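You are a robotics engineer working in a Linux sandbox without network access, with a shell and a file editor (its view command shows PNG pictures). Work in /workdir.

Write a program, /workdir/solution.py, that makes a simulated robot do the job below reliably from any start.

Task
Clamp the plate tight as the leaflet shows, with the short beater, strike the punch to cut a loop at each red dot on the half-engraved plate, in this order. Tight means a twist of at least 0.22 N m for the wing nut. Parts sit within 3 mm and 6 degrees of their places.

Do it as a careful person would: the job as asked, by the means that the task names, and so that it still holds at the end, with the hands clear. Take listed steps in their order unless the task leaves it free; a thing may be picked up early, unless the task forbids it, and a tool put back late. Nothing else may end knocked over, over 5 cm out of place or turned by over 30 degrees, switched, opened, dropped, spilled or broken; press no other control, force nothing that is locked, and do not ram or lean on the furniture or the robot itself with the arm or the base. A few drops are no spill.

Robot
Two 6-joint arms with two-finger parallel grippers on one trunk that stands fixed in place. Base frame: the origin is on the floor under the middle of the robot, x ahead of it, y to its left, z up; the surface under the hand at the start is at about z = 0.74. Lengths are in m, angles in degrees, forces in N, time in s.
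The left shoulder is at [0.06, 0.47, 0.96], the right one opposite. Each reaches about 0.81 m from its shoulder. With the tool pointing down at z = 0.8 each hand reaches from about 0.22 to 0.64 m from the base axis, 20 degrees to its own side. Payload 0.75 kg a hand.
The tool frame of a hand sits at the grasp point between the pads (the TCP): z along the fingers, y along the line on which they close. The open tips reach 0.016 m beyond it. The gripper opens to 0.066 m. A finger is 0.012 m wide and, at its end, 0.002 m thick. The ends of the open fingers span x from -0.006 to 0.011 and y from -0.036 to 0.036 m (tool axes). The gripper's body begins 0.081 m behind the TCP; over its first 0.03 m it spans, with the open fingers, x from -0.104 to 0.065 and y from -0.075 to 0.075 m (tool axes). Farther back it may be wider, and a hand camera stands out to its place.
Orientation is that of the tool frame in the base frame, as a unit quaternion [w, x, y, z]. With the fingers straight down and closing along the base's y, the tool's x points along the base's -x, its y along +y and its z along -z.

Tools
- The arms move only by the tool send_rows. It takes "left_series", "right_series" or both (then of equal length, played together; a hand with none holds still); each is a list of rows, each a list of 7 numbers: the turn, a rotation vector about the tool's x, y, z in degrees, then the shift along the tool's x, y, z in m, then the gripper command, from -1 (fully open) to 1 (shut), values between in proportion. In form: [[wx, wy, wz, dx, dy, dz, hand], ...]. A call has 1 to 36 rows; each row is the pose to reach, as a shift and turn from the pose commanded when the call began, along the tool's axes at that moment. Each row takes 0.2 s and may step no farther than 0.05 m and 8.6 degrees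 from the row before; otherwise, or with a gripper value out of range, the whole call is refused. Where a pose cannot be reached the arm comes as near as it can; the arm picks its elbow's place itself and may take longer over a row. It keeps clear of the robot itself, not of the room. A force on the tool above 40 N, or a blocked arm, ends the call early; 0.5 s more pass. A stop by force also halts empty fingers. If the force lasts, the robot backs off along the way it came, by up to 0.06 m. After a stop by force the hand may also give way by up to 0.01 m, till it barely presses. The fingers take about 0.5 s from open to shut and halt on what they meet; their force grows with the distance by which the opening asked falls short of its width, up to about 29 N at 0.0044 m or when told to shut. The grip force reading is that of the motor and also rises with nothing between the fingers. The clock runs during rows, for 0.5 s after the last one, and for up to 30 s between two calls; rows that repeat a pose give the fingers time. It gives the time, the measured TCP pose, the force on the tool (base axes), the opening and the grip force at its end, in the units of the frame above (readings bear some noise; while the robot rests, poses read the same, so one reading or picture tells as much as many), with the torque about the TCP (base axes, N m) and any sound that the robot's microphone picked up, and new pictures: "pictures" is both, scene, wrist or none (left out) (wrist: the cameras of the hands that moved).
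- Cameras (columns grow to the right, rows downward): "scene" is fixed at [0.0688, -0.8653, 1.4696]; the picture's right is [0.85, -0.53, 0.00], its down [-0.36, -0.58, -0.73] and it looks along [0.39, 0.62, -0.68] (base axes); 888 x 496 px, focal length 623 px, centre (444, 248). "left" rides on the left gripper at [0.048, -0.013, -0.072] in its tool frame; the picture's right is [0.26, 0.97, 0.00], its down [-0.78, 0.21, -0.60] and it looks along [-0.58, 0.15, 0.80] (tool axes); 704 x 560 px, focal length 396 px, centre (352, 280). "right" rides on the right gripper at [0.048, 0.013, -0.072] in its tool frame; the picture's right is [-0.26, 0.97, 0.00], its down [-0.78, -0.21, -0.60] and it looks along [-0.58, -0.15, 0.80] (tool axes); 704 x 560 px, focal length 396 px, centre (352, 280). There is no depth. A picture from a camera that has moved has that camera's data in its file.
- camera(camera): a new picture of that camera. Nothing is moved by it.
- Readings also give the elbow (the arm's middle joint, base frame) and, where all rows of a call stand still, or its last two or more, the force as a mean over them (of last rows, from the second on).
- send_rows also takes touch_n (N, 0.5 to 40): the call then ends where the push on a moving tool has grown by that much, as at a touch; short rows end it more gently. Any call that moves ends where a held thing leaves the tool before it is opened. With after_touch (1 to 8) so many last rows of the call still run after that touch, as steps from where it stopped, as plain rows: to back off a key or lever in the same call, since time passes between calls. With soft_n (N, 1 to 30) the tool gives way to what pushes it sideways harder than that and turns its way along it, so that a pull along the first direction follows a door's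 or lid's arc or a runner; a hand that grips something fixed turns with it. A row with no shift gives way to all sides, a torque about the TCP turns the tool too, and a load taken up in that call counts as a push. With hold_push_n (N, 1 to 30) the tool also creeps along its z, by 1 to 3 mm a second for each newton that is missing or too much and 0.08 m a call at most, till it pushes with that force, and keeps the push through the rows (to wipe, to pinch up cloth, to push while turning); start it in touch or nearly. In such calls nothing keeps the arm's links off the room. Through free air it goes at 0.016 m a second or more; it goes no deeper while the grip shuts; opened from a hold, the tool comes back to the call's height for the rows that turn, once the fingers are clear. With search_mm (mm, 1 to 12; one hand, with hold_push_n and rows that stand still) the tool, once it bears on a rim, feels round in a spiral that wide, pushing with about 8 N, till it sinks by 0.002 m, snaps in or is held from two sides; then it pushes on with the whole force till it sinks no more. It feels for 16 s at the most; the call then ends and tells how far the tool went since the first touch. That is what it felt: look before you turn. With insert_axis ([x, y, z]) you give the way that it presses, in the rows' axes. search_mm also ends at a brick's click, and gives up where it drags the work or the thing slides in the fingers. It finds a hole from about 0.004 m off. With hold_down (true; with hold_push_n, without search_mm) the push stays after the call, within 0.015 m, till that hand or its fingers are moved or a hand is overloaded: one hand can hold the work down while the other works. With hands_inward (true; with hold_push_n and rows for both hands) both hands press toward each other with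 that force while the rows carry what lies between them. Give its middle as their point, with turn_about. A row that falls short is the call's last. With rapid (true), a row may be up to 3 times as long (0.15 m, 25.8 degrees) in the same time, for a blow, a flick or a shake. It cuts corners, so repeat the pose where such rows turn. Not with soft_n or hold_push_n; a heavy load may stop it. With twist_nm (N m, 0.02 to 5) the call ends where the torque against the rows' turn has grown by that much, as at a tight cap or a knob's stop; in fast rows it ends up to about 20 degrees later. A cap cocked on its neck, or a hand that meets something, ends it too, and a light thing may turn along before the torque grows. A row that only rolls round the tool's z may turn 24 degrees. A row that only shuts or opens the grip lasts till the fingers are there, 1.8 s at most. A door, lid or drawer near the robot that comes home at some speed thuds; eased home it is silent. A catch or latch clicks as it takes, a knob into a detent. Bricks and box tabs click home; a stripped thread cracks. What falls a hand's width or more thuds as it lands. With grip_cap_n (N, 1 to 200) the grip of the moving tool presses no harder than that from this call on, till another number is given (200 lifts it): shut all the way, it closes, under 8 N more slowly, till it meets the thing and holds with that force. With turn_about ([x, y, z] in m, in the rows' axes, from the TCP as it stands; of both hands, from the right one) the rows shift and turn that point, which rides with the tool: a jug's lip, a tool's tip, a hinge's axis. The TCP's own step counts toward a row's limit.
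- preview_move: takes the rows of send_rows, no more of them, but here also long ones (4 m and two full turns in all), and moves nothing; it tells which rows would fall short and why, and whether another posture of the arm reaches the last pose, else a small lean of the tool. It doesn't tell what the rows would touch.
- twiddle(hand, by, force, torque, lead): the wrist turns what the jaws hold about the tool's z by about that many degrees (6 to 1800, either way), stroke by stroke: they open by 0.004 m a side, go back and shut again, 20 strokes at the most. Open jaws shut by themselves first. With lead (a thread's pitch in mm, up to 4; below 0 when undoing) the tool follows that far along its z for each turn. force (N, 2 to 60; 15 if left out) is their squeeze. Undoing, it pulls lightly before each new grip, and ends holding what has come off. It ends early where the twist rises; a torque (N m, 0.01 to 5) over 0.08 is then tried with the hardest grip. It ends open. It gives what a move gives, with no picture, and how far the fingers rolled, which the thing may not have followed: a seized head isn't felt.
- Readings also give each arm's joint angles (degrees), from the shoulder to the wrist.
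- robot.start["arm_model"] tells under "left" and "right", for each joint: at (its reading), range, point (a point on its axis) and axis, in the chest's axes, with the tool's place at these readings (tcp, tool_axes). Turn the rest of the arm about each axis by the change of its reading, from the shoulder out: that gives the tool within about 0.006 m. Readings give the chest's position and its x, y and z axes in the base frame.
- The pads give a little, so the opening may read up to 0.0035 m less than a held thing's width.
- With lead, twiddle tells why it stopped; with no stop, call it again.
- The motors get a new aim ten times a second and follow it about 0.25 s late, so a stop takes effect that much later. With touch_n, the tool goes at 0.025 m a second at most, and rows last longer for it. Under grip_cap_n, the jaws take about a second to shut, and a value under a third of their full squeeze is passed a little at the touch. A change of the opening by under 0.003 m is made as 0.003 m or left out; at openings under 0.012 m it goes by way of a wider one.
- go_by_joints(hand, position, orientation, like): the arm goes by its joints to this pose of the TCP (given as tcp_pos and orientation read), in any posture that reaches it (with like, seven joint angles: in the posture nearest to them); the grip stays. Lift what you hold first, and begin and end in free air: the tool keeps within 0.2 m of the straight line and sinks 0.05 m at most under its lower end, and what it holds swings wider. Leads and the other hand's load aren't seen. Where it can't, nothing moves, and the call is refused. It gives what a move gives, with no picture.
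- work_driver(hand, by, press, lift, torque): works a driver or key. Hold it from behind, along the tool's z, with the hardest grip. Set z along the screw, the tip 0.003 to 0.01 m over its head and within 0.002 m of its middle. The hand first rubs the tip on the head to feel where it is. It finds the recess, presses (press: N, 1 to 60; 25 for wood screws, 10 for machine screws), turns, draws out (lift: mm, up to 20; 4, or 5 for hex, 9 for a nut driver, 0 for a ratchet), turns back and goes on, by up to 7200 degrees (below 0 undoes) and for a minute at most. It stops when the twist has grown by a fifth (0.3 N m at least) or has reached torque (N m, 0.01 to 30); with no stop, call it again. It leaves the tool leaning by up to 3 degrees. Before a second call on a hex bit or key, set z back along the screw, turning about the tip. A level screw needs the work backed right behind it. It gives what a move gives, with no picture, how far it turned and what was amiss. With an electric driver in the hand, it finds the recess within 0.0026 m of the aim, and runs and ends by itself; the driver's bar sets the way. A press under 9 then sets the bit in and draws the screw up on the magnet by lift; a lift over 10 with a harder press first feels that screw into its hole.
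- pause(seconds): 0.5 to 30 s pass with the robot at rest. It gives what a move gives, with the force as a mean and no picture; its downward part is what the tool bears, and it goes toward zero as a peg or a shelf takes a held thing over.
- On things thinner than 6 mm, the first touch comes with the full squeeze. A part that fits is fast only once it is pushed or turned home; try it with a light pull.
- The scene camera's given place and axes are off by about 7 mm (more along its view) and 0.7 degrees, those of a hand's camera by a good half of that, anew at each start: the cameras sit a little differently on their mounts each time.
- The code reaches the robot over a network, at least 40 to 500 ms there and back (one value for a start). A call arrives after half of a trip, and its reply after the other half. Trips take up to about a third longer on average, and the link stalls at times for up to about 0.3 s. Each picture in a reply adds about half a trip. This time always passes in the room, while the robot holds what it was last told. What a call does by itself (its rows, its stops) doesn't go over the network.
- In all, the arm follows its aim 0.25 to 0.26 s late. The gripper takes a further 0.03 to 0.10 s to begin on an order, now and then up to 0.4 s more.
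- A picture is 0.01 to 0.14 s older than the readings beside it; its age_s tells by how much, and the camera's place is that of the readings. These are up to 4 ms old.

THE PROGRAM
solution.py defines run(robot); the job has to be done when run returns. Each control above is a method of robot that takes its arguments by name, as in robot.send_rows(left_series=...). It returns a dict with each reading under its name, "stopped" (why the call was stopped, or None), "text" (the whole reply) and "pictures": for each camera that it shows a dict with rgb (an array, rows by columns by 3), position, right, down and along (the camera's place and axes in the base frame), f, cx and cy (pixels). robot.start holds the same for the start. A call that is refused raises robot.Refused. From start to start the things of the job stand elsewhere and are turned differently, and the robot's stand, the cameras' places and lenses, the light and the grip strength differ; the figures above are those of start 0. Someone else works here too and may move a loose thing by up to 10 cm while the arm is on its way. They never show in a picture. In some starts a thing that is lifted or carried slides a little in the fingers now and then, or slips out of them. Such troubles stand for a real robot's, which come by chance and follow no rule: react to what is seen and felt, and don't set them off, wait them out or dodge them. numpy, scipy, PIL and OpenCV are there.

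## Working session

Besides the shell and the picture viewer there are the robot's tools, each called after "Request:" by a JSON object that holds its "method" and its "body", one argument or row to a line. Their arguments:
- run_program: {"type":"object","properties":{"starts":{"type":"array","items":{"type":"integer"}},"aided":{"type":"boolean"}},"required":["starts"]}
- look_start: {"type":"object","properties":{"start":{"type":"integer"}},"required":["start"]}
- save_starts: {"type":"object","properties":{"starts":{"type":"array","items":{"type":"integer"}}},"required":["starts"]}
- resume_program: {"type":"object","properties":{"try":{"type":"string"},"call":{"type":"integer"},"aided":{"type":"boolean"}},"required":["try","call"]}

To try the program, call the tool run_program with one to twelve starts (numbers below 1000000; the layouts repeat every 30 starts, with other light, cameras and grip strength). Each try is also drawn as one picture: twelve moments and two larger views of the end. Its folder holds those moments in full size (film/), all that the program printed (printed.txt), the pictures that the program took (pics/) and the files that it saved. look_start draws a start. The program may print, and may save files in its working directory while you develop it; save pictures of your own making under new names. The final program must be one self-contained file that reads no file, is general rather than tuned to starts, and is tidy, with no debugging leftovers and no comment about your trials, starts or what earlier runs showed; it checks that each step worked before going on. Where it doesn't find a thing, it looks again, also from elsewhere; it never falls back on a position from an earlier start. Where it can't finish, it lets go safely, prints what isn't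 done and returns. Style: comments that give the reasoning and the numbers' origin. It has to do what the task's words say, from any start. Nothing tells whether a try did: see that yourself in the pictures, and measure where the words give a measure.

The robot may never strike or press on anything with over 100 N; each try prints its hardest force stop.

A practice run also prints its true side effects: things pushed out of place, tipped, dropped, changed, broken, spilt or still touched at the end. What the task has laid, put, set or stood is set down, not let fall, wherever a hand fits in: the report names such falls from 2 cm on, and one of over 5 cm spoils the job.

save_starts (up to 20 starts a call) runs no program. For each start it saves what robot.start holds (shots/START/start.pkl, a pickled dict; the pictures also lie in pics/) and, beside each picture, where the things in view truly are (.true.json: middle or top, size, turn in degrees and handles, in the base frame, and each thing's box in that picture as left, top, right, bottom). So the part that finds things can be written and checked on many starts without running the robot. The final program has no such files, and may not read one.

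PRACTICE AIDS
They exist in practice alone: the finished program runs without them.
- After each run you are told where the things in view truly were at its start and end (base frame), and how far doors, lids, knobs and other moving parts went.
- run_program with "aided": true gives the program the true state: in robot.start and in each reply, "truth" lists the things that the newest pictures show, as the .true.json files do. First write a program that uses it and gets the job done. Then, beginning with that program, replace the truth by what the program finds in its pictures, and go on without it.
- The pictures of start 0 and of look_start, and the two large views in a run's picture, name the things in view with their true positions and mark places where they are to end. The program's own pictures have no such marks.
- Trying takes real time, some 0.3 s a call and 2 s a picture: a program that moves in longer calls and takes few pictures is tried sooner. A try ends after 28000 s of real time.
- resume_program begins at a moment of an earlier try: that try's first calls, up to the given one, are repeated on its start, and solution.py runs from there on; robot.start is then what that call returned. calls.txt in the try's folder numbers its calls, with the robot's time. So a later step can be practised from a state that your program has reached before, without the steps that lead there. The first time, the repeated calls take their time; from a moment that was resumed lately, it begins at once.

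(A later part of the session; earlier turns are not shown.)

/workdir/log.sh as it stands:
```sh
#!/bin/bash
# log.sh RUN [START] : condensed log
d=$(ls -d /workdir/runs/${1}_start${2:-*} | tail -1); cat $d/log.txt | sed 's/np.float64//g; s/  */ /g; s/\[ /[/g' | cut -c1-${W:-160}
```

Request:
{"method": "run_program", "body": {
  "starts": [150,151,152,154,155,156,157,159,164,165,174,179],
  "aided": true
}}

```text
start 150: the program ran to its end; ended at 2315 s after 1456 calls; force stops 0; side effects: none; picture: runs/083_start150/film.png
truly, at the start (base frame, m): round anvil middle [0.483, 0.41, 0.749], turned 123.0 degrees; leather ring middle [0.564, 0.164, 0.749], turned -102.0 degrees; half-engraved plate middle [0.346, 0.258, 0.754], turned 12.0 degrees; heel post middle [0.38, -0.269, 0.76], turned 9.0 degrees; clamp strap middle [0.64, -0.111, 0.746], turned -93.0 degrees; heel post middle [0.537, -0.372, 0.76], turned -109.0 degrees; clamp strap middle [0.428, -0.374, 0.746], turned -41.0 degrees; heel post middle [0.569, -0.452, 0.76], turned 179.0 degrees; clamp strap middle [0.637, -0.264, 0.746], turned 113.0 degrees; wing nut middle [0.639, -0.187, 0.747], turned -19.0 degrees; wing nut middle [0.269, -0.146, 0.747], turned 73.0 degrees; wing nut middle [0.535, -0.246, 0.747], turned -152.0 degrees; short beater middle [0.464, -0.569, 0.762], turned -176.0 degrees
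truly, at the end (base frame, m): leather ring middle [0.455, -0.06, 0.779], turned -110.0 degrees; half-engraved plate middle [0.457, -0.062, 0.796], turned -89.0 degrees; heel post middle [0.59, -0.06, 0.79], turned -97.0 degrees; clamp strap middle [0.564, -0.061, 0.816], turned -2.0 degrees; heel post middle [0.387, 0.057, 0.79], turned 50.0 degrees; clamp strap middle [0.4, 0.034, 0.816], turned -57.0 degrees; heel post middle [0.388, -0.176, 0.79], turned 94.0 degrees; clamp strap middle [0.401, -0.154, 0.816], turned 61.0 degrees; wing nut middle [0.563, -0.06, 0.835], turned 13.0 degrees; wing nut middle [0.401, -0.154, 0.835], turned 109.0 degrees; wing nut middle [0.401, 0.034, 0.835], turned 121.0 degrees; short beater middle [0.468, -0.568, 0.762], turned -176.0 degrees; teal punch middle [0.674, 0.348, 0.805], turned -80.0 degrees
trouble: the ring is not in the hand
done

start 151: the program ran to its end; ended at 2513 s after 1415 calls; force stops 0; side effects: none; picture: runs/083_start151/film.png
truly, at the start (base frame, m): round anvil middle [0.417, 0.453, 0.749], turned -31.0 degrees; leather ring middle [0.619, 0.245, 0.749], turned -95.0 degrees; half-engraved plate middle [0.355, 0.283, 0.754], turned -86.0 degrees; heel post middle [0.444, -0.333, 0.76], turned -159.0 degrees; clamp strap middle [0.611, -0.185, 0.746], turned 166.0 degrees; heel post middle [0.489, -0.391, 0.76], turned -163.0 degrees; clamp strap middle [0.596, -0.394, 0.746], turned 93.0 degrees; heel post middle [0.45, -0.209, 0.76], turned 127.0 degrees; clamp strap middle [0.377, -0.21, 0.746], turned 131.0 degrees; wing nut middle [0.305, -0.162, 0.747], turned 159.0 degrees; wing nut middle [0.539, -0.281, 0.747], turned -21.0 degrees; wing nut middle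 [0.303, -0.249, 0.747], turned -102.0 degrees; short beater middle [0.439, -0.469, 0.762], turned 7.0 degrees
truly, at the end (base frame, m): leather ring middle [0.455, -0.011, 0.779], turned -112.0 degrees; half-engraved plate middle [0.454, -0.011, 0.796], turned -89.0 degrees; heel post middle [0.59, -0.01, 0.79], turned -88.0 degrees; clamp strap middle [0.402, -0.103, 0.816], turned -120.0 degrees; heel post middle [0.388, 0.107, 0.79], turned -98.0 degrees; clamp strap middle [0.401, 0.084, 0.816], turned 120.0 degrees; heel post middle [0.387, -0.126, 0.79], turned 23.0 degrees; clamp strap middle [0.563, -0.011, 0.816], turned 0.0 degrees; wing nut middle [0.401, -0.104, 0.835], turned 90.0 degrees; wing nut middle [0.563, -0.01, 0.835], turned 50.0 degrees; wing nut middle [0.401, 0.084, 0.835], turned 10.0 degrees; short beater middle [0.44, -0.469, 0.762], turned 7.0 degrees; teal punch middle [0.652, 0.385, 0.805], turned -91.0 degrees; punch stand middle [0.647, 0.389, 0.761], turned -92.0 degrees
trouble: stopped in row 5 (right hand): the held thing left the tool; the commanded pose is now the measured one
done

start 152: the program ran to its end; ended at 2455 s after 1481 calls; force stops 0; side effects: none; picture: runs/083_start152/film.png
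truly, at the start (base frame, m): round anvil middle [0.478, 0.381, 0.749], turned 15.0 degrees; leather ring middle [0.54, 0.205, 0.749], turned -90.0 degrees; half-engraved plate middle [0.358, 0.237, 0.754], turned -94.0 degrees; heel post middle [0.443, -0.325, 0.76], turned 179.0 degrees; clamp strap middle [0.38, -0.388, 0.746], turned -17.0 degrees; heel post middle [0.602, -0.413, 0.76], turned 138.0 degrees; heel post middle [0.521, -0.253, 0.76], turned -28.0 degrees; clamp strap middle [0.651, -0.332, 0.746], turned -176.0 degrees; wing nut middle [0.544, -0.312, 0.747], turned -179.0 degrees; wing nut middle [0.27, 0.029, 0.747], turned -79.0 degrees; wing nut middle [0.401, -0.248, 0.747], turned 142.0 degrees; short beater middle [0.449, -0.521, 0.762], turned -5.0 degrees
truly, at the end (base frame, m): leather ring middle [0.456, -0.059, 0.779], turned -63.0 degrees; half-engraved plate middle [0.456, -0.059, 0.796], turned -94.0 degrees; clamp strap middle [0.4, 0.034, 0.816], turned -59.0 degrees; heel post middle [0.387, -0.176, 0.79], turned -158.0 degrees; clamp strap middle [0.402, -0.154, 0.816], turned -121.0 degrees; heel post middle [0.388, 0.057, 0.79], turned 5.0 degrees; clamp strap middle [0.564, -0.061, 0.816], turned 179.0 degrees; wing nut middle [0.563, -0.06, 0.835], turned 35.0 degrees; wing nut middle [0.401, 0.034, 0.835], turned -98.0 degrees; wing nut middle [0.401, -0.154, 0.835], turned 74.0 degrees; short beater middle [0.443, -0.521, 0.762], turned -5.0 degrees; teal punch middle [0.654, 0.369, 0.805], turned -116.0 degrees
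trouble: the nut is not in the hand
done

start 154: the program ran to its end; ended at 1994 s after 1110 calls; force stops 0; side effects: none; picture: runs/083_start154/film.png
truly, at the start (base frame, m): round anvil middle [0.351, 0.33, 0.749], turned 19.0 degrees; leather ring middle [0.563, 0.172, 0.749], turned -100.0 degrees; half-engraved plate middle [0.343, 0.127, 0.754], turned -110.0 degrees; heel post middle [0.387, -0.29, 0.76], turned 10.0 degrees; clamp strap middle [0.453, -0.352, 0.746], turned -105.0 degrees; heel post middle [0.504, -0.264, 0.76], turned -60.0 degrees; clamp strap middle [0.355, -0.428, 0.746], turned -65.0 degrees; heel post middle [0.566, -0.494, 0.76], turned -92.0 degrees; clamp strap middle [0.517, -0.373, 0.746], turned -90.0 degrees; wing nut middle [0.691, -0.462, 0.747], turned -145.0 degrees; wing nut middle [0.325, -0.337, 0.747], turned -153.0 degrees; wing nut middle [0.276, -0.262, 0.747], turned -79.0 degrees; short beater middle [0.51, -0.6, 0.762], turned 163.0 degrees
truly, at the end (base frame, m): leather ring middle [0.456, -0.11, 0.779], turned -78.0 degrees; half-engraved plate middle [0.455, -0.111, 0.796], turned -90.0 degrees; heel post middle [0.59, -0.11, 0.79], turned -115.0 degrees; clamp strap middle [0.564, -0.11, 0.816], turned 1.0 degrees; heel post middle [0.388, -0.226, 0.79], turned 72.0 degrees; clamp strap middle [0.4, -0.204, 0.816], turned -119.0 degrees; heel post middle [0.388, 0.007, 0.79], turned 48.0 degrees; clamp strap middle [0.401, -0.017, 0.816], turned -57.0 degrees; wing nut middle [0.401, -0.017, 0.835], turned 67.0 degrees; wing nut middle [0.563, -0.11, 0.835], turned 57.0 degrees; wing nut middle [0.401, -0.204, 0.835], turned 139.0 degrees; short beater middle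 [0.519, -0.604, 0.762], turned 163.0 degrees
trouble: the anvil is not where it was
done

start 155: the program ran to its end; ended at 2363 s after 1335 calls; force stops 0; side effects: none; picture: runs/083_start155/film.png
truly, at the start (base frame, m): round anvil middle [0.406, 0.318, 0.749], turned -113.0 degrees; leather ring middle [0.579, 0.125, 0.749], turned 95.0 degrees; half-engraved plate middle [0.36, 0.118, 0.754], turned 102.0 degrees; heel post middle [0.324, -0.393, 0.76], turned 135.0 degrees; clamp strap middle [0.413, -0.363, 0.746], turned -155.0 degrees; heel post middle [0.643, -0.125, 0.76], turned -29.0 degrees; clamp strap middle [0.404, -0.595, 0.746], turned 144.0 degrees; heel post middle [0.541, -0.318, 0.76], turned 88.0 degrees; clamp strap middle [0.589, -0.394, 0.746], turned 129.0 degrees; wing nut middle [0.397, -0.458, 0.747], turned 163.0 degrees; wing nut middle [0.357, -0.293, 0.747], turned 87.0 degrees; wing nut middle [0.284, -0.295, 0.747], turned -104.0 degrees; short beater middle [0.45, -0.525, 0.762], turned 0.0 degrees
truly, at the end (base frame, m): leather ring middle [0.456, -0.11, 0.779], turned 94.0 degrees; half-engraved plate middle [0.456, -0.109, 0.796], turned -92.0 degrees; heel post middle [0.388, -0.227, 0.79], turned -42.0 degrees; clamp strap middle [0.401, -0.016, 0.816], turned 123.0 degrees; heel post middle [0.59, -0.11, 0.79], turned -109.0 degrees; clamp strap middle [0.401, -0.203, 0.816], turned -116.0 degrees; heel post middle [0.387, 0.007, 0.79], turned 173.0 degrees; clamp strap middle [0.563, -0.111, 0.816], turned -178.0 degrees; wing nut middle [0.563, -0.11, 0.835], turned 120.0 degrees; wing nut middle [0.401, -0.017, 0.835], turned 36.0 degrees; wing nut middle [0.401, -0.204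, 0.835], turned 137.0 degrees; short beater middle [0.446, -0.526, 0.762], turned 0.0 degrees
trouble: stopped in row 5 (right hand): the held thing left the tool; the commanded pose is now the measured one
done

start 156: the program ran to its end; ended at 2668 s after 1446 calls; force stops 2, the hardest at 40 N; side effects: none; picture: runs/083_start156/film.png
truly, at the start (base frame, m): round anvil middle [0.445, 0.35, 0.749], turned -6.0 degrees; leather ring middle [0.629, 0.227, 0.749], turned -77.0 degrees; half-engraved plate middle [0.407, 0.198, 0.754], turned 102.0 degrees; heel post middle [0.575, -0.353, 0.76], turned -60.0 degrees; clamp strap middle [0.317, -0.164, 0.746], turned -59.0 degrees; heel post middle [0.325, -0.337, 0.76], turned 65.0 degrees; clamp strap middle [0.652, -0.429, 0.746], turned -27.0 degrees; heel post middle [0.352, -0.402, 0.76], turned -8.0 degrees; wing nut middle [0.398, -0.231, 0.747], turned -117.0 degrees; wing nut middle [0.507, -0.345, 0.747], turned 129.0 degrees; short beater middle [0.445, -0.573, 0.762], turned 158.0 degrees
truly, at the end (base frame, m): half-engraved plate middle [0.504, -0.061, 0.796], turned -91.0 degrees; heel post middle [0.64, -0.061, 0.79], turned -120.0 degrees; clamp strap middle [0.45, 0.034, 0.816], turned -60.0 degrees; heel post middle [0.438, 0.057, 0.79], turned 124.0 degrees; clamp strap middle [0.614, -0.061, 0.816], turned 0.0 degrees; heel post middle [0.437, -0.177, 0.79], turned 174.0 degrees; clamp strap middle [0.451, -0.153, 0.816], turned 62.0 degrees; wing nut middle [0.613, -0.06, 0.835], turned -13.0 degrees; wing nut middle [0.451, -0.154, 0.835], turned 150.0 degrees; wing nut middle [0.451, 0.034, 0.835], turned 15.0 degrees; short beater middle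 [0.455, -0.577, 0.762], turned 158.0 degrees; teal punch middle [0.624, 0.359, 0.805], turned -100.0 degrees; punch stand middle [0.619, 0.363, 0.761], turned -94.0 degrees
trouble: stopped in row 4 (right hand): the force on the tool passed its limit at 40 N (the readings are from after the stop); the commanded pose is now the measured one
trouble: stopped in row 4 (right hand): the force on the tool passed its limit at 40 N (the readings are from after the stop); the commanded pose is now the measured one
done

start 157: the program ran to its end; ended at 2495 s after 1390 calls; force stops 0; side effects: none; picture: runs/083_start157/film.png
truly, at the start (base frame, m): round anvil middle [0.391, 0.434, 0.749], turned 107.0 degrees; leather ring middle [0.577, 0.203, 0.749], turned -108.0 degrees; half-engraved plate middle [0.371, 0.258, 0.754], turned 8.0 degrees; heel post middle [0.466, -0.279, 0.76], turned 128.0 degrees; clamp strap middle [0.317, -0.392, 0.746], turned 57.0 degrees; heel post middle [0.592, -0.341, 0.76], turned -7.0 degrees; clamp strap middle [0.572, -0.262, 0.746], turned 7.0 degrees; heel post middle [0.646, -0.051, 0.76], turned -128.0 degrees; clamp strap middle [0.281, -0.123, 0.746], turned -76.0 degrees; wing nut middle [0.564, -0.193, 0.747], turned -30.0 degrees; wing nut middle [0.382, -0.321, 0.747], turned 49.0 degrees; wing nut middle [0.439, -0.39, 0.747], turned -125.0 degrees; short beater middle [0.577, -0.505, 0.762], turned 165.0 degrees
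truly, at the end (base frame, m): half-engraved plate middle [0.457, -0.011, 0.796], turned -89.0 degrees; heel post middle [0.59, -0.01, 0.79], turned 174.0 degrees; clamp strap middle [0.401, -0.103, 0.816], turned -121.0 degrees; heel post middle [0.387, -0.127, 0.79], turned 48.0 degrees; clamp strap middle [0.401, 0.083, 0.816], turned 121.0 degrees; heel post middle [0.387, 0.107, 0.79], turned -178.0 degrees; clamp strap middle [0.564, -0.011, 0.816], turned 179.0 degrees; wing nut middle [0.401, -0.104, 0.835], turned 83.0 degrees; wing nut middle [0.401, 0.084, 0.835], turned 15.0 degrees; wing nut middle [0.563, -0.01, 0.835], turned -17.0 degrees; short beater middle [0.582, -0.505, 0.762], turned 165.0 degrees; teal punch middle [0.651, 0.411, 0.805], turned -52.0 degrees; punch stand middle [0.646, 0.408, 0.761], turned -55.0 degrees
done

start 159: the program ran to its end; ended at 2368 s after 1455 calls; force stops 0; side effects: none; picture: runs/083_start159/film.png
truly, at the start (base frame, m): round anvil middle [0.479, 0.43, 0.749], turned -86.0 degrees; leather ring middle [0.593, 0.247, 0.749], turned -87.0 degrees; half-engraved plate middle [0.348, 0.26, 0.754], turned -77.0 degrees; heel post middle [0.545, -0.385, 0.76], turned 84.0 degrees; clamp strap middle [0.501, -0.223, 0.746], turned -21.0 degrees; heel post middle [0.452, -0.298, 0.76], turned 178.0 degrees; clamp strap middle [0.356, -0.233, 0.746], turned -141.0 degrees; clamp strap middle [0.266, -0.172, 0.746], turned 69.0 degrees; wing nut middle [0.467, -0.373, 0.747], turned -65.0 degrees; wing nut middle [0.297, -0.397, 0.747], turned 81.0 degrees; wing nut middle [0.625, -0.298, 0.747], turned 96.0 degrees; short beater middle [0.381, -0.53, 0.762], turned -27.0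 degrees; teal punch middle [0.554, 0.378, 0.806], turned -88.0 degrees
truly, at the end (base frame, m): leather ring middle [0.456, -0.01, 0.779], turned -100.0 degrees; half-engraved plate middle [0.457, -0.009, 0.796], turned -90.0 degrees; heel post middle [0.388, 0.107, 0.79], turned 125.0 degrees; clamp strap middle [0.563, -0.011, 0.816], turned -1.0 degrees; heel post middle [0.59, -0.01, 0.79], turned -126.0 degrees; clamp strap middle [0.401, -0.104, 0.816], turned -120.0 degrees; heel post middle [0.387, -0.127, 0.79], turned 51.0 degrees; clamp strap middle [0.401, 0.083, 0.816], turned 120.0 degrees; wing nut middle [0.401, 0.084, 0.835], turned 24.0 degrees; wing nut middle [0.563, -0.01, 0.835], turned -6.0 degrees; wing nut middle [0.401, -0.104, 0.835], turned 104.0 degrees; short beater middle [0.378, -0.532, 0.762], turned -27.0 degrees; teal punch middle [0.554, 0.377, 0.806], turned -85.0 degrees; punch stand middle [0.553, 0.38, 0.761], turned -88.0 degrees
done

start 164: the program ran to its end; ended at 1575 s after 577 calls; force stops 0; side effects: none; picture: runs/083_start164/film.png
truly, at the start (base frame, m): round anvil middle [0.419, 0.518, 0.749], turned -77.0 degrees; leather ring middle [0.632, 0.228, 0.749], turned 171.0 degrees; half-engraved plate middle [0.417, 0.319, 0.754], turned 80.0 degrees; heel post middle [0.341, -0.02, 0.76], turned 130.0 degrees; clamp strap middle [0.471, -0.215, 0.746], turned -2.0 degrees; heel post middle [0.467, -0.487, 0.76], turned -66.0 degrees; clamp strap middle [0.431, -0.294, 0.746], turned 88.0 degrees; heel post middle [0.633, -0.235, 0.76], turned -89.0 degrees; clamp strap middle [0.749, -0.333, 0.746], turned 124.0 degrees; wing nut middle [0.359, -0.273, 0.747], turned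 -90.0 degrees; wing nut middle [0.543, -0.276, 0.747], turned -61.0 degrees; wing nut middle [0.565, -0.345, 0.747], turned -157.0 degrees; short beater middle [0.5, -0.425, 0.762], turned 0.0 degrees
truly, at the end (base frame, m): leather ring middle [0.506, -0.011, 0.779], turned 161.0 degrees; half-engraved plate middle [0.508, -0.01, 0.796], turned -88.0 degrees; heel post middle [0.438, 0.106, 0.79], turned -80.0 degrees; clamp strap middle [0.613, -0.009, 0.816], turned 2.0 degrees; heel post middle [0.64, -0.01, 0.79], turned -150.0 degrees; clamp strap middle [0.451, 0.084, 0.816], turned 123.0 degrees; heel post middle [0.438, -0.127, 0.79], turned -16.0 degrees; clamp strap middle [0.822, -0.408, 0.746], turned 142.0 degrees; wing nut middle [0.543, -0.276, 0.747], turned -61.0 degrees; wing nut middle [0.565, -0.345, 0.747], turned -157.0 degrees; short beater middle [0.5, -0.425, 0.762], turned 0.0 degrees
trouble: the strap is not where it was
trouble: the strap is not in the hand
trouble: stopped in row 4 (left hand): the held thing left the tool; the commanded pose is now the measured one
trouble: stopped in row 5 (left hand): the held thing left the tool; the commanded pose is now the measured one
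trouble: the post does not go into its place
trouble: stopped in row 5 (right hand): the held thing left the tool; the commanded pose is now the measured one
trouble: the post is not in the hand
giving up: a strap could not be brought into its place
not done: put the clamp together; tighten the wing nuts; cut the loops and put the tools back

start 165: the program ran to its end; ended at 1243 s after 489 calls; force stops 0; side effects: none; picture: runs/083_start165/film.png
truly, at the start (base frame, m): round anvil middle [0.524, 0.486, 0.749], turned -100.0 degrees; leather ring middle [0.639, 0.305, 0.749], turned -8.0 degrees; half-engraved plate middle [0.373, 0.343, 0.754], turned -76.0 degrees; heel post middle [0.481, -0.311, 0.76], turned 163.0 degrees; clamp strap middle [0.641, -0.11, 0.746], turned -159.0 degrees; heel post middle [0.56, -0.302, 0.76], turned -51.0 degrees; clamp strap middle [0.407, -0.142, 0.746], turned 155.0 degrees; heel post middle [0.623, -0.288, 0.76], turned -157.0 degrees; clamp strap middle [0.744, -0.266, 0.746], turned 174.0 degrees; wing nut middle [0.338, -0.333, 0.747], turned 12.0 degrees; wing nut middle [0.321, -0.101, 0.747], turned -44.0 degrees; wing nut middle [0.655, -0.203, 0.747], turned -60.0 degrees; short beater middle [0.512, -0.473, 0.762], turned 36.0 degrees
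truly, at the end (base frame, m): leather ring middle [0.506, 0.039, 0.779], turned -26.0 degrees; half-engraved plate middle [0.504, 0.038, 0.796], turned -92.0 degrees; heel post middle [0.64, 0.04, 0.79], turned 66.0 degrees; clamp strap middle [0.485, -0.211, 0.746], turned 165.0 degrees; heel post middle [0.584, -0.261, 0.749], turned -32.0 degrees; clamp strap middle [0.407, -0.142, 0.746], turned 155.0 degrees; heel post middle [0.623, -0.288, 0.76], turned -157.0 degrees; clamp strap middle [0.369, -0.262, 0.746], turned 160.0 degrees; wing nut middle [0.338, -0.333, 0.747], turned 12.0 degrees; wing nut middle [0.321, -0.101, 0.747], turned -44.0 degrees; wing nut middle [0.655, -0.203, 0.747], turned -60.0 degrees; short beater middle [0.512, -0.473, 0.762], turned 36.0 degrees; teal punch middle [0.696, 0.464, 0.806], turned -81.0 degrees
trouble: stopped in row 5 (right hand): the held thing left the tool; the commanded pose is now the measured one
trouble: the fingers do not get round the post
trouble: the post is not where it was
trouble: the fingers do not get round the post
trouble: the post is not where it was
trouble: the fingers do not get round the post
trouble: the post is not where it was
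trouble: the fingers do not get round the post
trouble: the post is not where it was
trouble: the fingers do not get round the post
trouble: the post is not where it was
trouble: the fingers do not get round the post
trouble: the post is not where it was
trouble: the post is not where it was
giving up: a post could not be brought into its place
not done: put the clamp together; tighten the wing nuts; cut the loops and put the tools back

start 174: the program ran to its end; ended at 1109 s after 392 calls; force stops 0; side effects: none; picture: runs/083_start174/film.png
truly, at the start (base frame, m): round anvil middle [0.444, 0.498, 0.749], turned 166.0 degrees; leather ring middle [0.608, 0.298, 0.749], turned 88.0 degrees; half-engraved plate middle [0.401, 0.306, 0.754], turned -86.0 degrees; heel post middle [0.63, -0.24, 0.76], turned 43.0 degrees; clamp strap middle [0.525, -0.321, 0.746], turned -131.0 degrees; heel post middle [0.616, -0.181, 0.76], turned -90.0 degrees; clamp strap middle [0.375, -0.129, 0.746], turned 111.0 degrees; heel post middle [0.492, -0.12, 0.76], turned -177.0 degrees; clamp strap middle [0.54, -0.217, 0.746], turned -175.0 degrees; wing nut middle [0.688, -0.365, 0.747], turned 100.0 degrees; wing nut middle [0.372, -0.195, 0.747], turned 180.0 degrees; wing nut middle [0.649, -0.116, 0.747], turned 126.0 degrees; short beater middle [0.525, -0.476, 0.762], turned 150.0 degrees
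truly, at the end (base frame, m): leather ring middle [0.506, 0.039, 0.779], turned 63.0 degrees; half-engraved plate middle [0.507, 0.038, 0.796], turned -88.0 degrees; heel post middle [0.636, 0.042, 0.792], turned -175.0 degrees; clamp strap middle [0.525, -0.321, 0.746], turned -131.0 degrees; heel post middle [0.616, -0.181, 0.76], turned -90.0 degrees; clamp strap middle [0.375, -0.129, 0.746], turned 111.0 degrees; heel post middle [0.492, -0.12, 0.76], turned -177.0 degrees; clamp strap middle [0.54, -0.217, 0.746], turned -175.0 degrees; wing nut middle [0.688, -0.365, 0.747], turned 100.0 degrees; wing nut middle [0.372, -0.195, 0.747], turned 180.0 degrees; wing nut middle [0.649, -0.116, 0.747], turned 126.0 degrees; short beater middle [0.525, -0.476, 0.762], turned 150.0 degrees; teal punch middle [0.565, 0.454, 0.806], turned -52.0 degrees; punch stand middle [0.564, 0.456, 0.761], turned -52.0 degrees
trouble: stopped in row 5 (left hand): the held thing left the tool; the commanded pose is now the measured one
trouble: the post is not where it was
trouble: the post is not where it was
trouble: the post is not where it was
trouble: the post is not where it was
trouble: the post is not where it was
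trouble: the post is not where it was
giving up: a post could not be brought into its place
not done: put the clamp together; tighten the wing nuts; cut the loops and put the tools back

start 179: the program ran to its end; ended at 2752 s after 1471 calls; force stops 0; side effects: none; picture: runs/083_start179/film.png
truly, at the start (base frame, m): round anvil middle [0.53, 0.397, 0.749], turned -75.0 degrees; leather ring middle [0.576, 0.251, 0.749], turned -89.0 degrees; half-engraved plate middle [0.384, 0.248, 0.754], turned -88.0 degrees; heel post middle [0.5, -0.385, 0.76], turned -132.0 degrees; clamp strap middle [0.465, -0.307, 0.746], turned 90.0 degrees; heel post middle [0.376, -0.166, 0.76], turned 17.0 degrees; clamp strap middle [0.367, -0.328, 0.746], turned 61.0 degrees; heel post middle [0.362, -0.253, 0.76], turned 55.0 degrees; clamp strap middle [0.382, -0.48, 0.746], turned 57.0 degrees; wing nut middle [0.742, -0.369, 0.747], turned 91.0 degrees; wing nut middle [0.654, -0.253, 0.747], turned 74.0 degrees; wing nut middle [0.557, -0.335, 0.747], turned 160.0 degrees; short beater middle [0.682, -0.539, 0.762], turned 172.0 degrees
truly, at the end (base frame, m): leather ring middle [0.506, -0.059, 0.779], turned -67.0 degrees; half-engraved plate middle [0.507, -0.058, 0.796], turned -88.0 degrees; heel post middle [0.64, -0.06, 0.79], turned 160.0 degrees; clamp strap middle [0.614, -0.059, 0.816], turned 179.0 degrees; heel post middle [0.437, -0.177, 0.79], turned 25.0 degrees; clamp strap middle [0.452, -0.153, 0.816], turned -120.0 degrees; heel post middle [0.438, 0.057, 0.79], turned 104.0 degrees; clamp strap middle [0.451, 0.033, 0.816], turned 120.0 degrees; wing nut middle [0.451, -0.154, 0.835], turned -5.0 degrees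; wing nut middle [0.451, 0.034, 0.835], turned 4.0 degrees; wing nut middle [0.613, -0.06, 0.835], turned 114.0 degrees; short beater middle [0.693, -0.54, 0.762], turned 173.0 degrees
trouble: the anvil is not where it was
trouble: stopped in row 6 (right hand): the held thing left the tool; the commanded pose is now the measured one
done
```

```bash
cd /workdir && W=190 ./log.sh 083 174 | grep -v "line_up\|descend\|anchor" | tail -90
```

```text
[147 339s] press 2.012 2.8 [0.1 2.1 17.4] [3.63 -1.33]
[147 339s] seat 2.012 [0.1 2.1 17.4]
[151 347s] inspect plate m0.82/132 m0.91/135 [1.03 0.15 1.49 0.46 0.81 4.97] #17
[153 352s] inspect plate m0.77/354 m0.84/187 [0.13 0.07 0.18 0.14 0.15 0.27] #18
[153 352s] met plate [0.78 -2.34 1.75] 0.4091 -1.846
[153 352s] plan plate left True 0.09749 0.09749 0 11 12
[155 359s] take plate m0.95/353 [0.3 0.2 -0.2] #19
[161 370s] at [0.1 -0.63 -0.18] [-0.04 -1.18 -0.85] 10.259449
[162 372s] width 0.0039
[163 374s] lifted plate 10.39 8.534 [3.39 0.78] [-1.8 1.8 -7.3]
[170 386s] align plate m0.49/65 m1.00/23 [-0.04 -0.03 0.1 ] [0.81 -75.76 43.79] #20
[173 390s] align plate m0.57/67 m1.00/22 [0.03 0.16 0.15] [0.65 -75.75 43.8 ] #21
[178 398s] align plate m0.56/66 m0.86/22 [0.04 0.24 0.15] [0.74 -75.77 43.8 ] #22
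[180 401s] align plate m0.52/65 m1.00/21 [0.04 0.17 0.15] [0.78 -75.79 43.8 ] #23
[182 404s] press 2.293 2.2 [-7.1 7.5 2.6] [0.91 -0.62]
[183 407s] press 2.288 2.2 [1. 1.5 3.3] [0.93 -0.47]
[184 410s] press 1.765 2.2 [1.4 -1.1 5.1] [1.39 -2.03]
[185 412s] press 1.56 2.8 [-4.6 5.6 12.4] [1.68 -2.22]
[185 412s] seat 1.56 [-4.6 5.6 12.4]
[189 418s] inspect plate m0.85/161 m0.83/118 [0.53 0.48 0.84 0.35 0.48 0.53] #24
[189 418s] met plate [2.32 -1.23 0.2 ] 0.9024 1.93
[189 418s] plan plate left True 0.0979 0.0979 0 11 12
[191 423s] take plate m0.94/356 [-0.2 0.2 1.6] #25
[197 435s] at [0.72 -0.07 -0.31] [-2.38 2.22 -1.76] 10.245026
[203 444s] at [0.58 -0.45 -0.06] [-2.5 1.72 -2.99] 10.245026
[209 453s] at [0.56 0.14 0.09] [0.64 1.36 -0.66] 10.245026
[210 454s] width 0.0039
[211 457s] TEXT stopped in row 5 (left hand): the held thing left the tool; the commanded pose is now the measured one
[211 457s] TROUBLE stopped in row 5 (left hand): the held thing left the tool; the commanded pose is now the measured one
[213 459s] dropped plate [0.51 0.03 0.82] [0.3 1.3 25.6] y-88.0 t0 #26
[218 471s] inspect plate m0.81/345 m0.86/182 [0.14 0.11 0.21 0.18 0.17 0.26] #27
[218 471s] met plate [1.39 -1.61 1.17] 0.6238 2.104
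[218 471s] STATE p2 at call 218
[218 471s] plan post right False 1.11 8.127 39 29 30
[221 505s] take post m0.71/121 [-1. -0. 1.2] #28
[226 513s] at [0.39 -0.93 0.09] [1.19 0.77 -0.22] 16.853868
[227 515s] width 0.0168
[228 517s] lifted post 9.691 9.212 [2.9 1.57] [1.5 0.4 -6.2]
[230 524s] held post m0.90/115 #29
[241 540s] down 0.5615
[244 546s] plan post left True 4.517 4.517 0 48 48
[247 561s] take post m0.81/141 [-0.4 -0.6 1.1] #30
[252 568s] at [0.05 -0.46 0.38] [2.73 -0.16 -1.67] 25.632858
[258 577s] at [-0.13 0.82 -0.23] [-1.03 0.73 -0.08] 25.632858
[259 578s] width 0.0168
[260 580s] lifted post 7.522 7.213 [2.29 0.1 ] [6.9 -4.3 -5.9]
[266 598s] align post m0.82/102 m0.72/123 [-0.17 0.08 -0.59] [27.86 0.28 29.29] #31
[275 615s] align post m0.55/75 m0.41/68 [-0.17 0.08 -0.59] [8.7 1.12 40.78] #32
[280 623s] align post m0.70/89 m0.82/114 [0.36 -0.19 0.39] [20.05 0.04 37.68] #33
[289 638s] align post m0.69/93 m0.77/125 [0.2 -0.44 -0.05] [20.32 -0.16 37.11] #34
[291 640s] press 9.524 6.7 [4.4 -4.8 1. ] [1.81 0.73]
[292 644s] press 3.199 6.7 [-7.1 8.5 0.4] [-1.58 1.31]
[293 645s] press 1.091 2.8 [9.2 -10.7 -1.8] [-1.14 0.43]
[293 645s] seat 1.091 [9.2 -10.7 -1.8]
[297 652s] inspect post m0.68/37 m0.87/116 [0.79 0.51 1.06 1.05 2.28 0.01] #35
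[297 652s] met post [-0.12 0.2 -1.64] 5.452 -9.866
[301 677s] find post 0 [(1.0)] [666.01 -13.73 748.82] [-1. -0. -0.]
[305 706s] find post 0 [(0.61)] [510.37 -48.93 801.91] [-1. 0. 0.]
[305 706s] fetch post False right 1.407 [0.51 -0.05 0.8 ] [0.42 -0.19 0.75]
[308 730s] take post m0.00/0 [-2.8 6.6 -0.1] #36
[308 730s] TROUBLE the post is not where it was
[315 744s] find post 0 [(0.71)] [568.52 89.22 801.91] [-1. 0. 0.]
[315 744s] fetch post False left 1.162 [0.57 0.09 0.8 ] [0.5 0.24 0.75]
[318 765s] take post m0.00/0 [0. 0. 0.] #37
[318 765s] TROUBLE the post is not where it was
[325 779s] find post 0 [(0.92)] [675.28 -15.31 748.75] [-1. 0. -0.]
[329 806s] find post 0 [(0.53)] [529.53 -45.36 801.12] [-1. 0. -0.]
[335 838s] find post 1 [(0.49)] [519.39 94.2 792.59] [0. -0. 1.]
[335 838s] plan post left True 4.522 4.522 0 48 48
[337 853s] take post m0.16/134 [0.2 -2. 1.5] #38
[337 853s] TROUBLE the post is not where it was
[344 868s] find post 0 [(0.92)] [681.06 -9.69 748.77] [-1. 0. -0.]
[348 896s] find post 0 [(1.0)] [665.98 -15.45 748.8 ] [-1. 0. -0.]
[352 928s] find post 0 [(0.63)] [510.75 -49.7 801.25] [-1. -0. 0.]
[352 928s] fetch post False right 1.378 [0.51 -0.05 0.8 ] [0.45 -0.19 0.75]
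[355 951s] take post m0.00/0 [-2. 8.3 0.1] #39
[355 951s] TROUBLE the post is not where it was
[362 966s] find post 0 [(0.62)] [571.23 82.83 801.76] [-1. -0. 0.]
[362 966s] fetch post False left 1.485 [0.57 0.08 0.8 ] [0.5 0.24 0.75]
[365 988s] take post m0.00/0 [-0.9 -2.2 0. ] #40
[365 988s] TROUBLE the post is not where it was
[372 1002s] find post 0 [(0.83)] [672.76 -14.18 748.81] [-1. -0. -0.]
[376 1034s] find post 0 [(0.53)] [528.15 -43.19 800.94] [-1. -0. -0.]
[382 1068s] find post 1 [(0.7)] [520.34 94.82 792.45] [-0. 0. 1.]
[382 1068s] plan post left True 4.523 4.523 0 47 48
[384 1084s] take post m0.14/132 [-0.4 -5.7 0.3] #41
[384 1084s] TROUBLE the post is not where it was
[391 1100s] find post 0 [(0.86)] [681.25 -9.86 748.8 ] [-1. 0. -0.]
[391 1100s] GIVE UP a post could not be brought into its place
[391 1100s] STATE last at call 391
```

```bash
cd /workdir && cat src/65_places.py src/70_shop.py
```

```text
# ----------------------------------------------------------------------------------------------
# The clamp as the leaflet shows it, in the block's frame and in the leaflet's order. Of three
# like parts the far one comes first, while the hand can still lean over the near places.
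# ----------------------------------------------------------------------------------------------

class Place:
    """Where a part belongs. `entry`: how many mm over that it meets the rim or stud that guides it;
    nothing guides the plate."""

    def __init__(self, name, station, radius, height, entry, skew=0):
        self.name, self.entry = name, entry * MM
        self.pose = turn(2, station) @ shift(radius * MM, 0, height * MM) @ turn(2, skew)
        self.thing = None

    def choices(self):
        """The poses in which the part may be brought, and what each costs."""
        if self.name == "nut":
            return self.pose @ turn(2, np.arange(0, 180, 7.5)), None
        if self.name == "post":
            # The far one is reached only with the stud between the fingers and the hand close over
            # the plate's rim. Half way in it is guided enough to be let go.
            rises, spins = np.repeat([0, 2.5, 5], 3), np.tile([0, 2.5, 5], 3)
            return self.pose @ shift(0, 0, rises * MM) @ turn(2, spins), rises / 8
        return self.pose, None

    def met_by(self, pose):
        """Whether a part at this pose is in place, by two thirds of the 3 mm and 6 degrees allowed."""
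        off = inv(self.pose) @ pose
        period = {"plate": 360, "strap": 180}.get(self.name)
        slanted = min(angle_between(off[:3, 2], [EZ, -EZ]))
        dbg("met", self.name, pos(off) * 1e3, slanted, heading(off[:3, 0]))
        if self.name == "nut":                  # it hangs loosely on its stud as yet
            return np.linalg.norm(pos(off)) < 4 * MM and slanted < 10
        # Heights are seen less well from above; a part that rests on a rim is at least 4.7 mm too high.
        return (np.linalg.norm(pos(off)[:2]) < 2.2 * MM and pos(off)[2] < 3 * MM and slanted < 4
                and not (period and abs(wrap(heading(off[:3, 0]), period)) > 4))

    def claim(self, thing, pose):
        thing.placed = self.met_by(pose)
        self.thing = thing if thing.placed else None


STRAP_TOP, NUT_LOOSE = 52, 59.3                 # mm; a nut slides down its stud that far by itself
STRAP_SKEW = 2.5                                # degrees; tightening drags a strap about that far back


def leaflet_places():
    return ([Place("anvil", 0, 0, 0, 5.3), Place("ring", 0, 0, 0, 4.7), Place("plate", 0, 0, 12, 0)]
            + [Place("post", a, SOCKET_CIRCLE, 0, SOCKET_HEIGHT) for a in STATIONS]
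            + [Place("strap", a, STUD_CIRCLE, 40, STUD_HEIGHT - 40, STRAP_SKEW) for a in STATIONS]
            + [Place("nut", a, STUD_CIRCLE, NUT_LOOSE + 1, STUD_HEIGHT - NUT_LOOSE - 1) for a in STATIONS])


# ----------------------------------------------------------------------------------------------
# The workplace: what stands where, and safe ways between postures
# ----------------------------------------------------------------------------------------------

PARKED = np.array([0, -25, 115, 0, 80, 0.0])    # folded back, high over the arm's own side
# Swing of the hand from the way it reaches, pitch, lean and distance of the views of the block.
CALIBRATION_VIEWS = [(-20, -5, 0, 0.4), (-58, 5, 10, 0.29), (68, -10, -20, 0.25), (-12, 15, -10, 0.21),
                     (-95, -15, 15, 0.23)]
# Middles of the views of the table (y towards the arm's own side); they overlap by half.
SWEEP = [(0.66, 0.14), (0.68, 0.33), (0.62, 0.52), (0.42, 0.54), (0.42, 0.38), (0.4, 0.2)]


class Thing:
    def __init__(self, name, shape, pose):
        self.name, self.shape, self.pose = name, shape, pose
        self.placed = False

    @property
    def middle(self):
        return apply(self.pose, self.shape.middle[None])[0]

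    @property
    def round(self):
        """Whether it looks the same however it is turned on the spot."""
        return self.name in ("anvil", "ring", "post", "stand", "punch") and abs(self.pose[2, 2]) > 0.9


def hand_skin(arm, opening):
    """Points on a hand and on what it holds, in the tool's frame."""
    load = [arm.hold.load] if arm.hold else []
    return np.concatenate([BODY_SKIN, finger_points(opening)[::3], *load])


class Shop:
    def __init__(self, robot):
        self.arms = {side: Arm(robot, side) for side in SIDES}
        self.calibration = Calibration(self.arms)
        self.things = []
        self.waiting, self.in_the_way = None, []    # an arm that stays over the block, and its shapes
        self.rng = np.random.default_rng(0)

    @property
    def block(self):
        return self.calibration.block

    def standing(self, *without):
        block = [] if self.block is None else [(BLOCK, self.block)]
        without += tuple(arm.hold.thing for arm in self.arms.values() if arm.hold)
        return block + [(t.shape, t.pose) for t in self.things if t not in without]

    def named(self, name):
        return [thing for thing in self.things if thing.name == name]

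    def hold_on(self, thing):
        return next((arm.hold for arm in self.arms.values() if arm.hold and arm.hold.thing is thing), None)

    def in_stand(self, punch):
        return (not self.hold_on(punch) and punch.round
                and np.linalg.norm(pos(punch.pose) - pos(self.named("stand")[0].pose)) < 0.02)

    def terrain(self, *without):
        return Terrain(self.standing(*without) + self.in_the_way)

    def solids(self, near, *without, block=True):
        """What may hide something near a point from a hand camera. The plate is open to what lies in it."""
        return [(solid, T) for shape, T in self.standing(*without)[not block:] for solid in shape.solids
                if 0.075 * (shape is PLATE) <= np.linalg.norm(apply(T, shape.middle[None])[0] - near) < shape.radius + 0.25]

    def park(self, arm):
        if abs(arm.q - PARKED).max() > 5:
            self.travel(arm, PARKED)

    def end_waiting(self):
        """Frees the arm that stays over the block, once the other is out of its way."""
        for arm in self.arms.values():
            if self.waiting not in (None, arm):
                self.park(arm)
        self.waiting, self.in_the_way = None, []

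    def travel(self, arm, goal, terrain=None, margin=0.02):
        """Goes up, across and down to a posture, no higher than is needed to clear everything."""
        for other in self.arms.values():
            if other not in (arm, self.waiting) and abs(goal - PARKED).max() > 5:
                self.park(other)
        terrain, skin = terrain or self.terrain(), hand_skin(arm, arm.opening)
        start, end = arm.tool, fk(arm.side, goal)
        ways = []

        def consider(first, across, last):
            stops = [first[-1], *across, last[0]]
            path = np.concatenate([np.linspace(a, b, 40) for a, b in zip(stops, stops[1:])])
            ways.append((terrain.gap(terrain.wide, fk(arm.side, path), skin).min(), first, across, last))
            return ways[-1][0]

        for height in TABLE + np.array([0, 0.08, 0.11, 0.14, 0.17, 0.21, 0.26, 0.32, 0.38]):
            first = arm.line(start, shift((height - start[2, 3]) * EZ) @ start, 0.04) if height > start[2, 3] else [arm.q]
            last = [goal]
            for k in range(int(np.ceil((height - end[2, 3]) / 0.04))):
                last.insert(0, posture(arm.side, shift(min(0.04 * k + 0.04, height - end[2, 3]) * EZ) @ end, last[0]))
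            if consider(first, [], last) > margin:
                break
        # Where the other arm is too tall to go over, detours round it are tried at random.
        if max(way[0] for way in ways) < 0:
            for _, first, _, last in 30 * ways[3:]:
                via = np.clip(self.rng.normal((first[-1] + last[0]) / 2, 20), Q_LOW, Q_HIGH)
                if consider(first, [via], last) > margin / 2:
                    break
        gap, first, across, last = max(ways, key=lambda way: way[0])
        if gap < 0:
            raise Failed("there is no clear way for the arm")
        if across: dbg("DETOUR", len(ways), gap)
        arm.follow(first + across + last, 0.03 if arm.hold else 0.044)

    # -- looking about --

    def peek(self, arm, target, distance, swing=0.0, pitch=-15, lean=0.0):
        """A view of a point from some distance, with the hand swung round by so many degrees."""
        outward = unit((target - SHOULDER[arm.side]) * [1, 1, 0])
        T = viewpoint(arm, target, distance, heading(outward) + swing, pitch, lean)
        terrain, skin = self.terrain(), hand_skin(arm, MAX_OPENING)
        # What is too far for a view from above is looked at more and more from the side.
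        for tip in range(0, 70, 3):
            tipped = about(target, twist(np.r_[0, 0, 0, np.radians(tip) * np.cross(outward, EZ)])) @ T
            if joint_room(ik(arm.side, tipped)) > 3 and terrain.gap(terrain.wide, tipped[None], skin)[0] > 0.03:
                self.travel(arm, ik(arm.side, tipped), terrain)
                return [arm.look()]
        return []

    def calibrate(self, arm):
        """Looks at the block from postures that differ in every joint, till five views agree."""
        views, sighted, side = [], 0, np.sign(-SHOULDER[arm.side][1])
        for k, (swing, pitch, lean, distance) in enumerate(2 * CALIBRATION_VIEWS):
            known = self.block is not None
            target = pos(self.block) if known else np.array([0.47, 0, BLOCK_TOP])
            for view in self.peek(arm, target, distance + 0.01 * k, side * (swing + 4 * k), pitch, side * lean):
                views.append(view)
                fit = spot_block(view, target if known else None)
                if fit:
                    self.calibration.add(view, fit)
                    sighted += 1
            if sighted >= 5 or (sighted == 4 and k >= 4):
                break
        if sighted < 3:
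            raise Failed(f"the {arm.side} camera does not find the block")
        mount = spot_fingers(views)
        if mount:
            self.calibration.mounts[arm.side] = mount
            self.calibration.solve()
        return views

    def sweep(self, arm, swing=0.0):
        """Views that cover an arm's half of the table; shut fingers hide less of them."""
        arm.open_to(0)
        side = np.sign(SHOULDER[arm.side][1])
        return [view for x, y in SWEEP for view in self.peek(arm, np.array([x, side * y, TABLE]), 0.34, swing)]

    def nearest_arm(self, point):
        return self.arms[nearest_side(point)]

    def find(self, looks, count, views, near=None):
        """Poses of things not yet known. Doubtful ones get a closer look, missing ones a wider search.
        A thing that went astray `near` some point may also lie on the block or in the plate."""
        astray, standing = near is not None, self.standing()
        bases = [None] + [base for base in standing if astray and base[0] in (BLOCK, PLATE)]
        for attempt in range(6):
            close = astray and attempt < 3
            area, fits = worktop(self.block), []
            if close:
                area = np.clip([near[:2] - 0.16, near[:2] + 0.16], *area)
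            for look, base in itertools.product(looks, bases):
                patch = area if base is None else np.clip(pos(base[1])[:2] + np.array([[-1], [1]]) * base[0].radius, *area)
                if (patch[1] - patch[0]).min() > 0.02:
                    fits += search(views, look, standing, count, patch, base, astray)
            fits = sorted(fits, key=lambda fit: -fit.rank)[:count]
            doubtful = [fit for fit in fits if fit.match < (0.48 if attempt else 0.6)]
            dbg("find", looks[0].name, attempt, [round(f.match, 2) for f in fits], *([pos(fits[0].pose) * 1e3, fits[0].pose[2, :3]] if astray and fits else []))
            if len(fits) == count and not doubtful:
                return [fit.pose for fit in fits]
            swing = (70, -70, 0)[attempt % 3]
            for fit in doubtful:
                views += self.peek(self.nearest_arm(pos(fit.pose)), pos(fit.pose), 0.2, swing, 0)
            if close:
                views += self.peek(self.nearest_arm(near), near, 0.33, swing)
            elif len(fits) < count or attempt % 2:
                for arm in self.arms.values():
                    views += self.sweep(arm, swing)
        raise Failed(f"a {looks[0].name} was not found")

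    def survey(self):
        """Calibrates both arms and finds everything on the table."""
        for arm in self.arms.values():
            arm.anchor(PARKED)
        views = []
        for arm in reversed(self.arms.values()):
            own = self.calibrate(arm)
            own += self.sweep(arm)
            arm.table_colour = table_colour(own, self.block)
            views += own
        for view in views:
            view.locate()
        leaflet = spot_leaflet(views, self.block)
        if leaflet is not None:
            self.things.append(Thing("leaflet", LEAFLET, leaflet))
        for look in LOOKS:
            self.things += [Thing(look.name, look.shape, T) for T in self.find([look], look.count, views)]
            if look.name == "stand":
                self.things.append(Thing("punch", PUNCH, self.things[-1].pose @ shift(0, 0, PUNCH_IN_STAND)))

    def find_again(self, thing):
        """Looks for a thing that was moved or has slipped away, first round where it was."""
        near, arm = np.append(thing.middle[:2], TABLE + 0.02), self.nearest_arm(thing.middle)
        gone = [thing] + [t for t in self.named("punch") if thing.name == "stand" and self.in_stand(t)]
        self.things = [t for t in self.things if t not in gone]
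        arm.open_to(0)
        try:
            looks = [look for look in LOOKS + FALLEN if look.name == thing.name]
            views = self.peek(arm, near, 0.33) + self.peek(arm, near, 0.25, -60, 0)
            before, thing.pose = thing.pose, self.find(looks, 1, views, near)[0]
            for punch in gone[1:]:
                punch.pose = shift(pos(thing.pose) - pos(before)) @ punch.pose
        finally:
            self.things += gone
```

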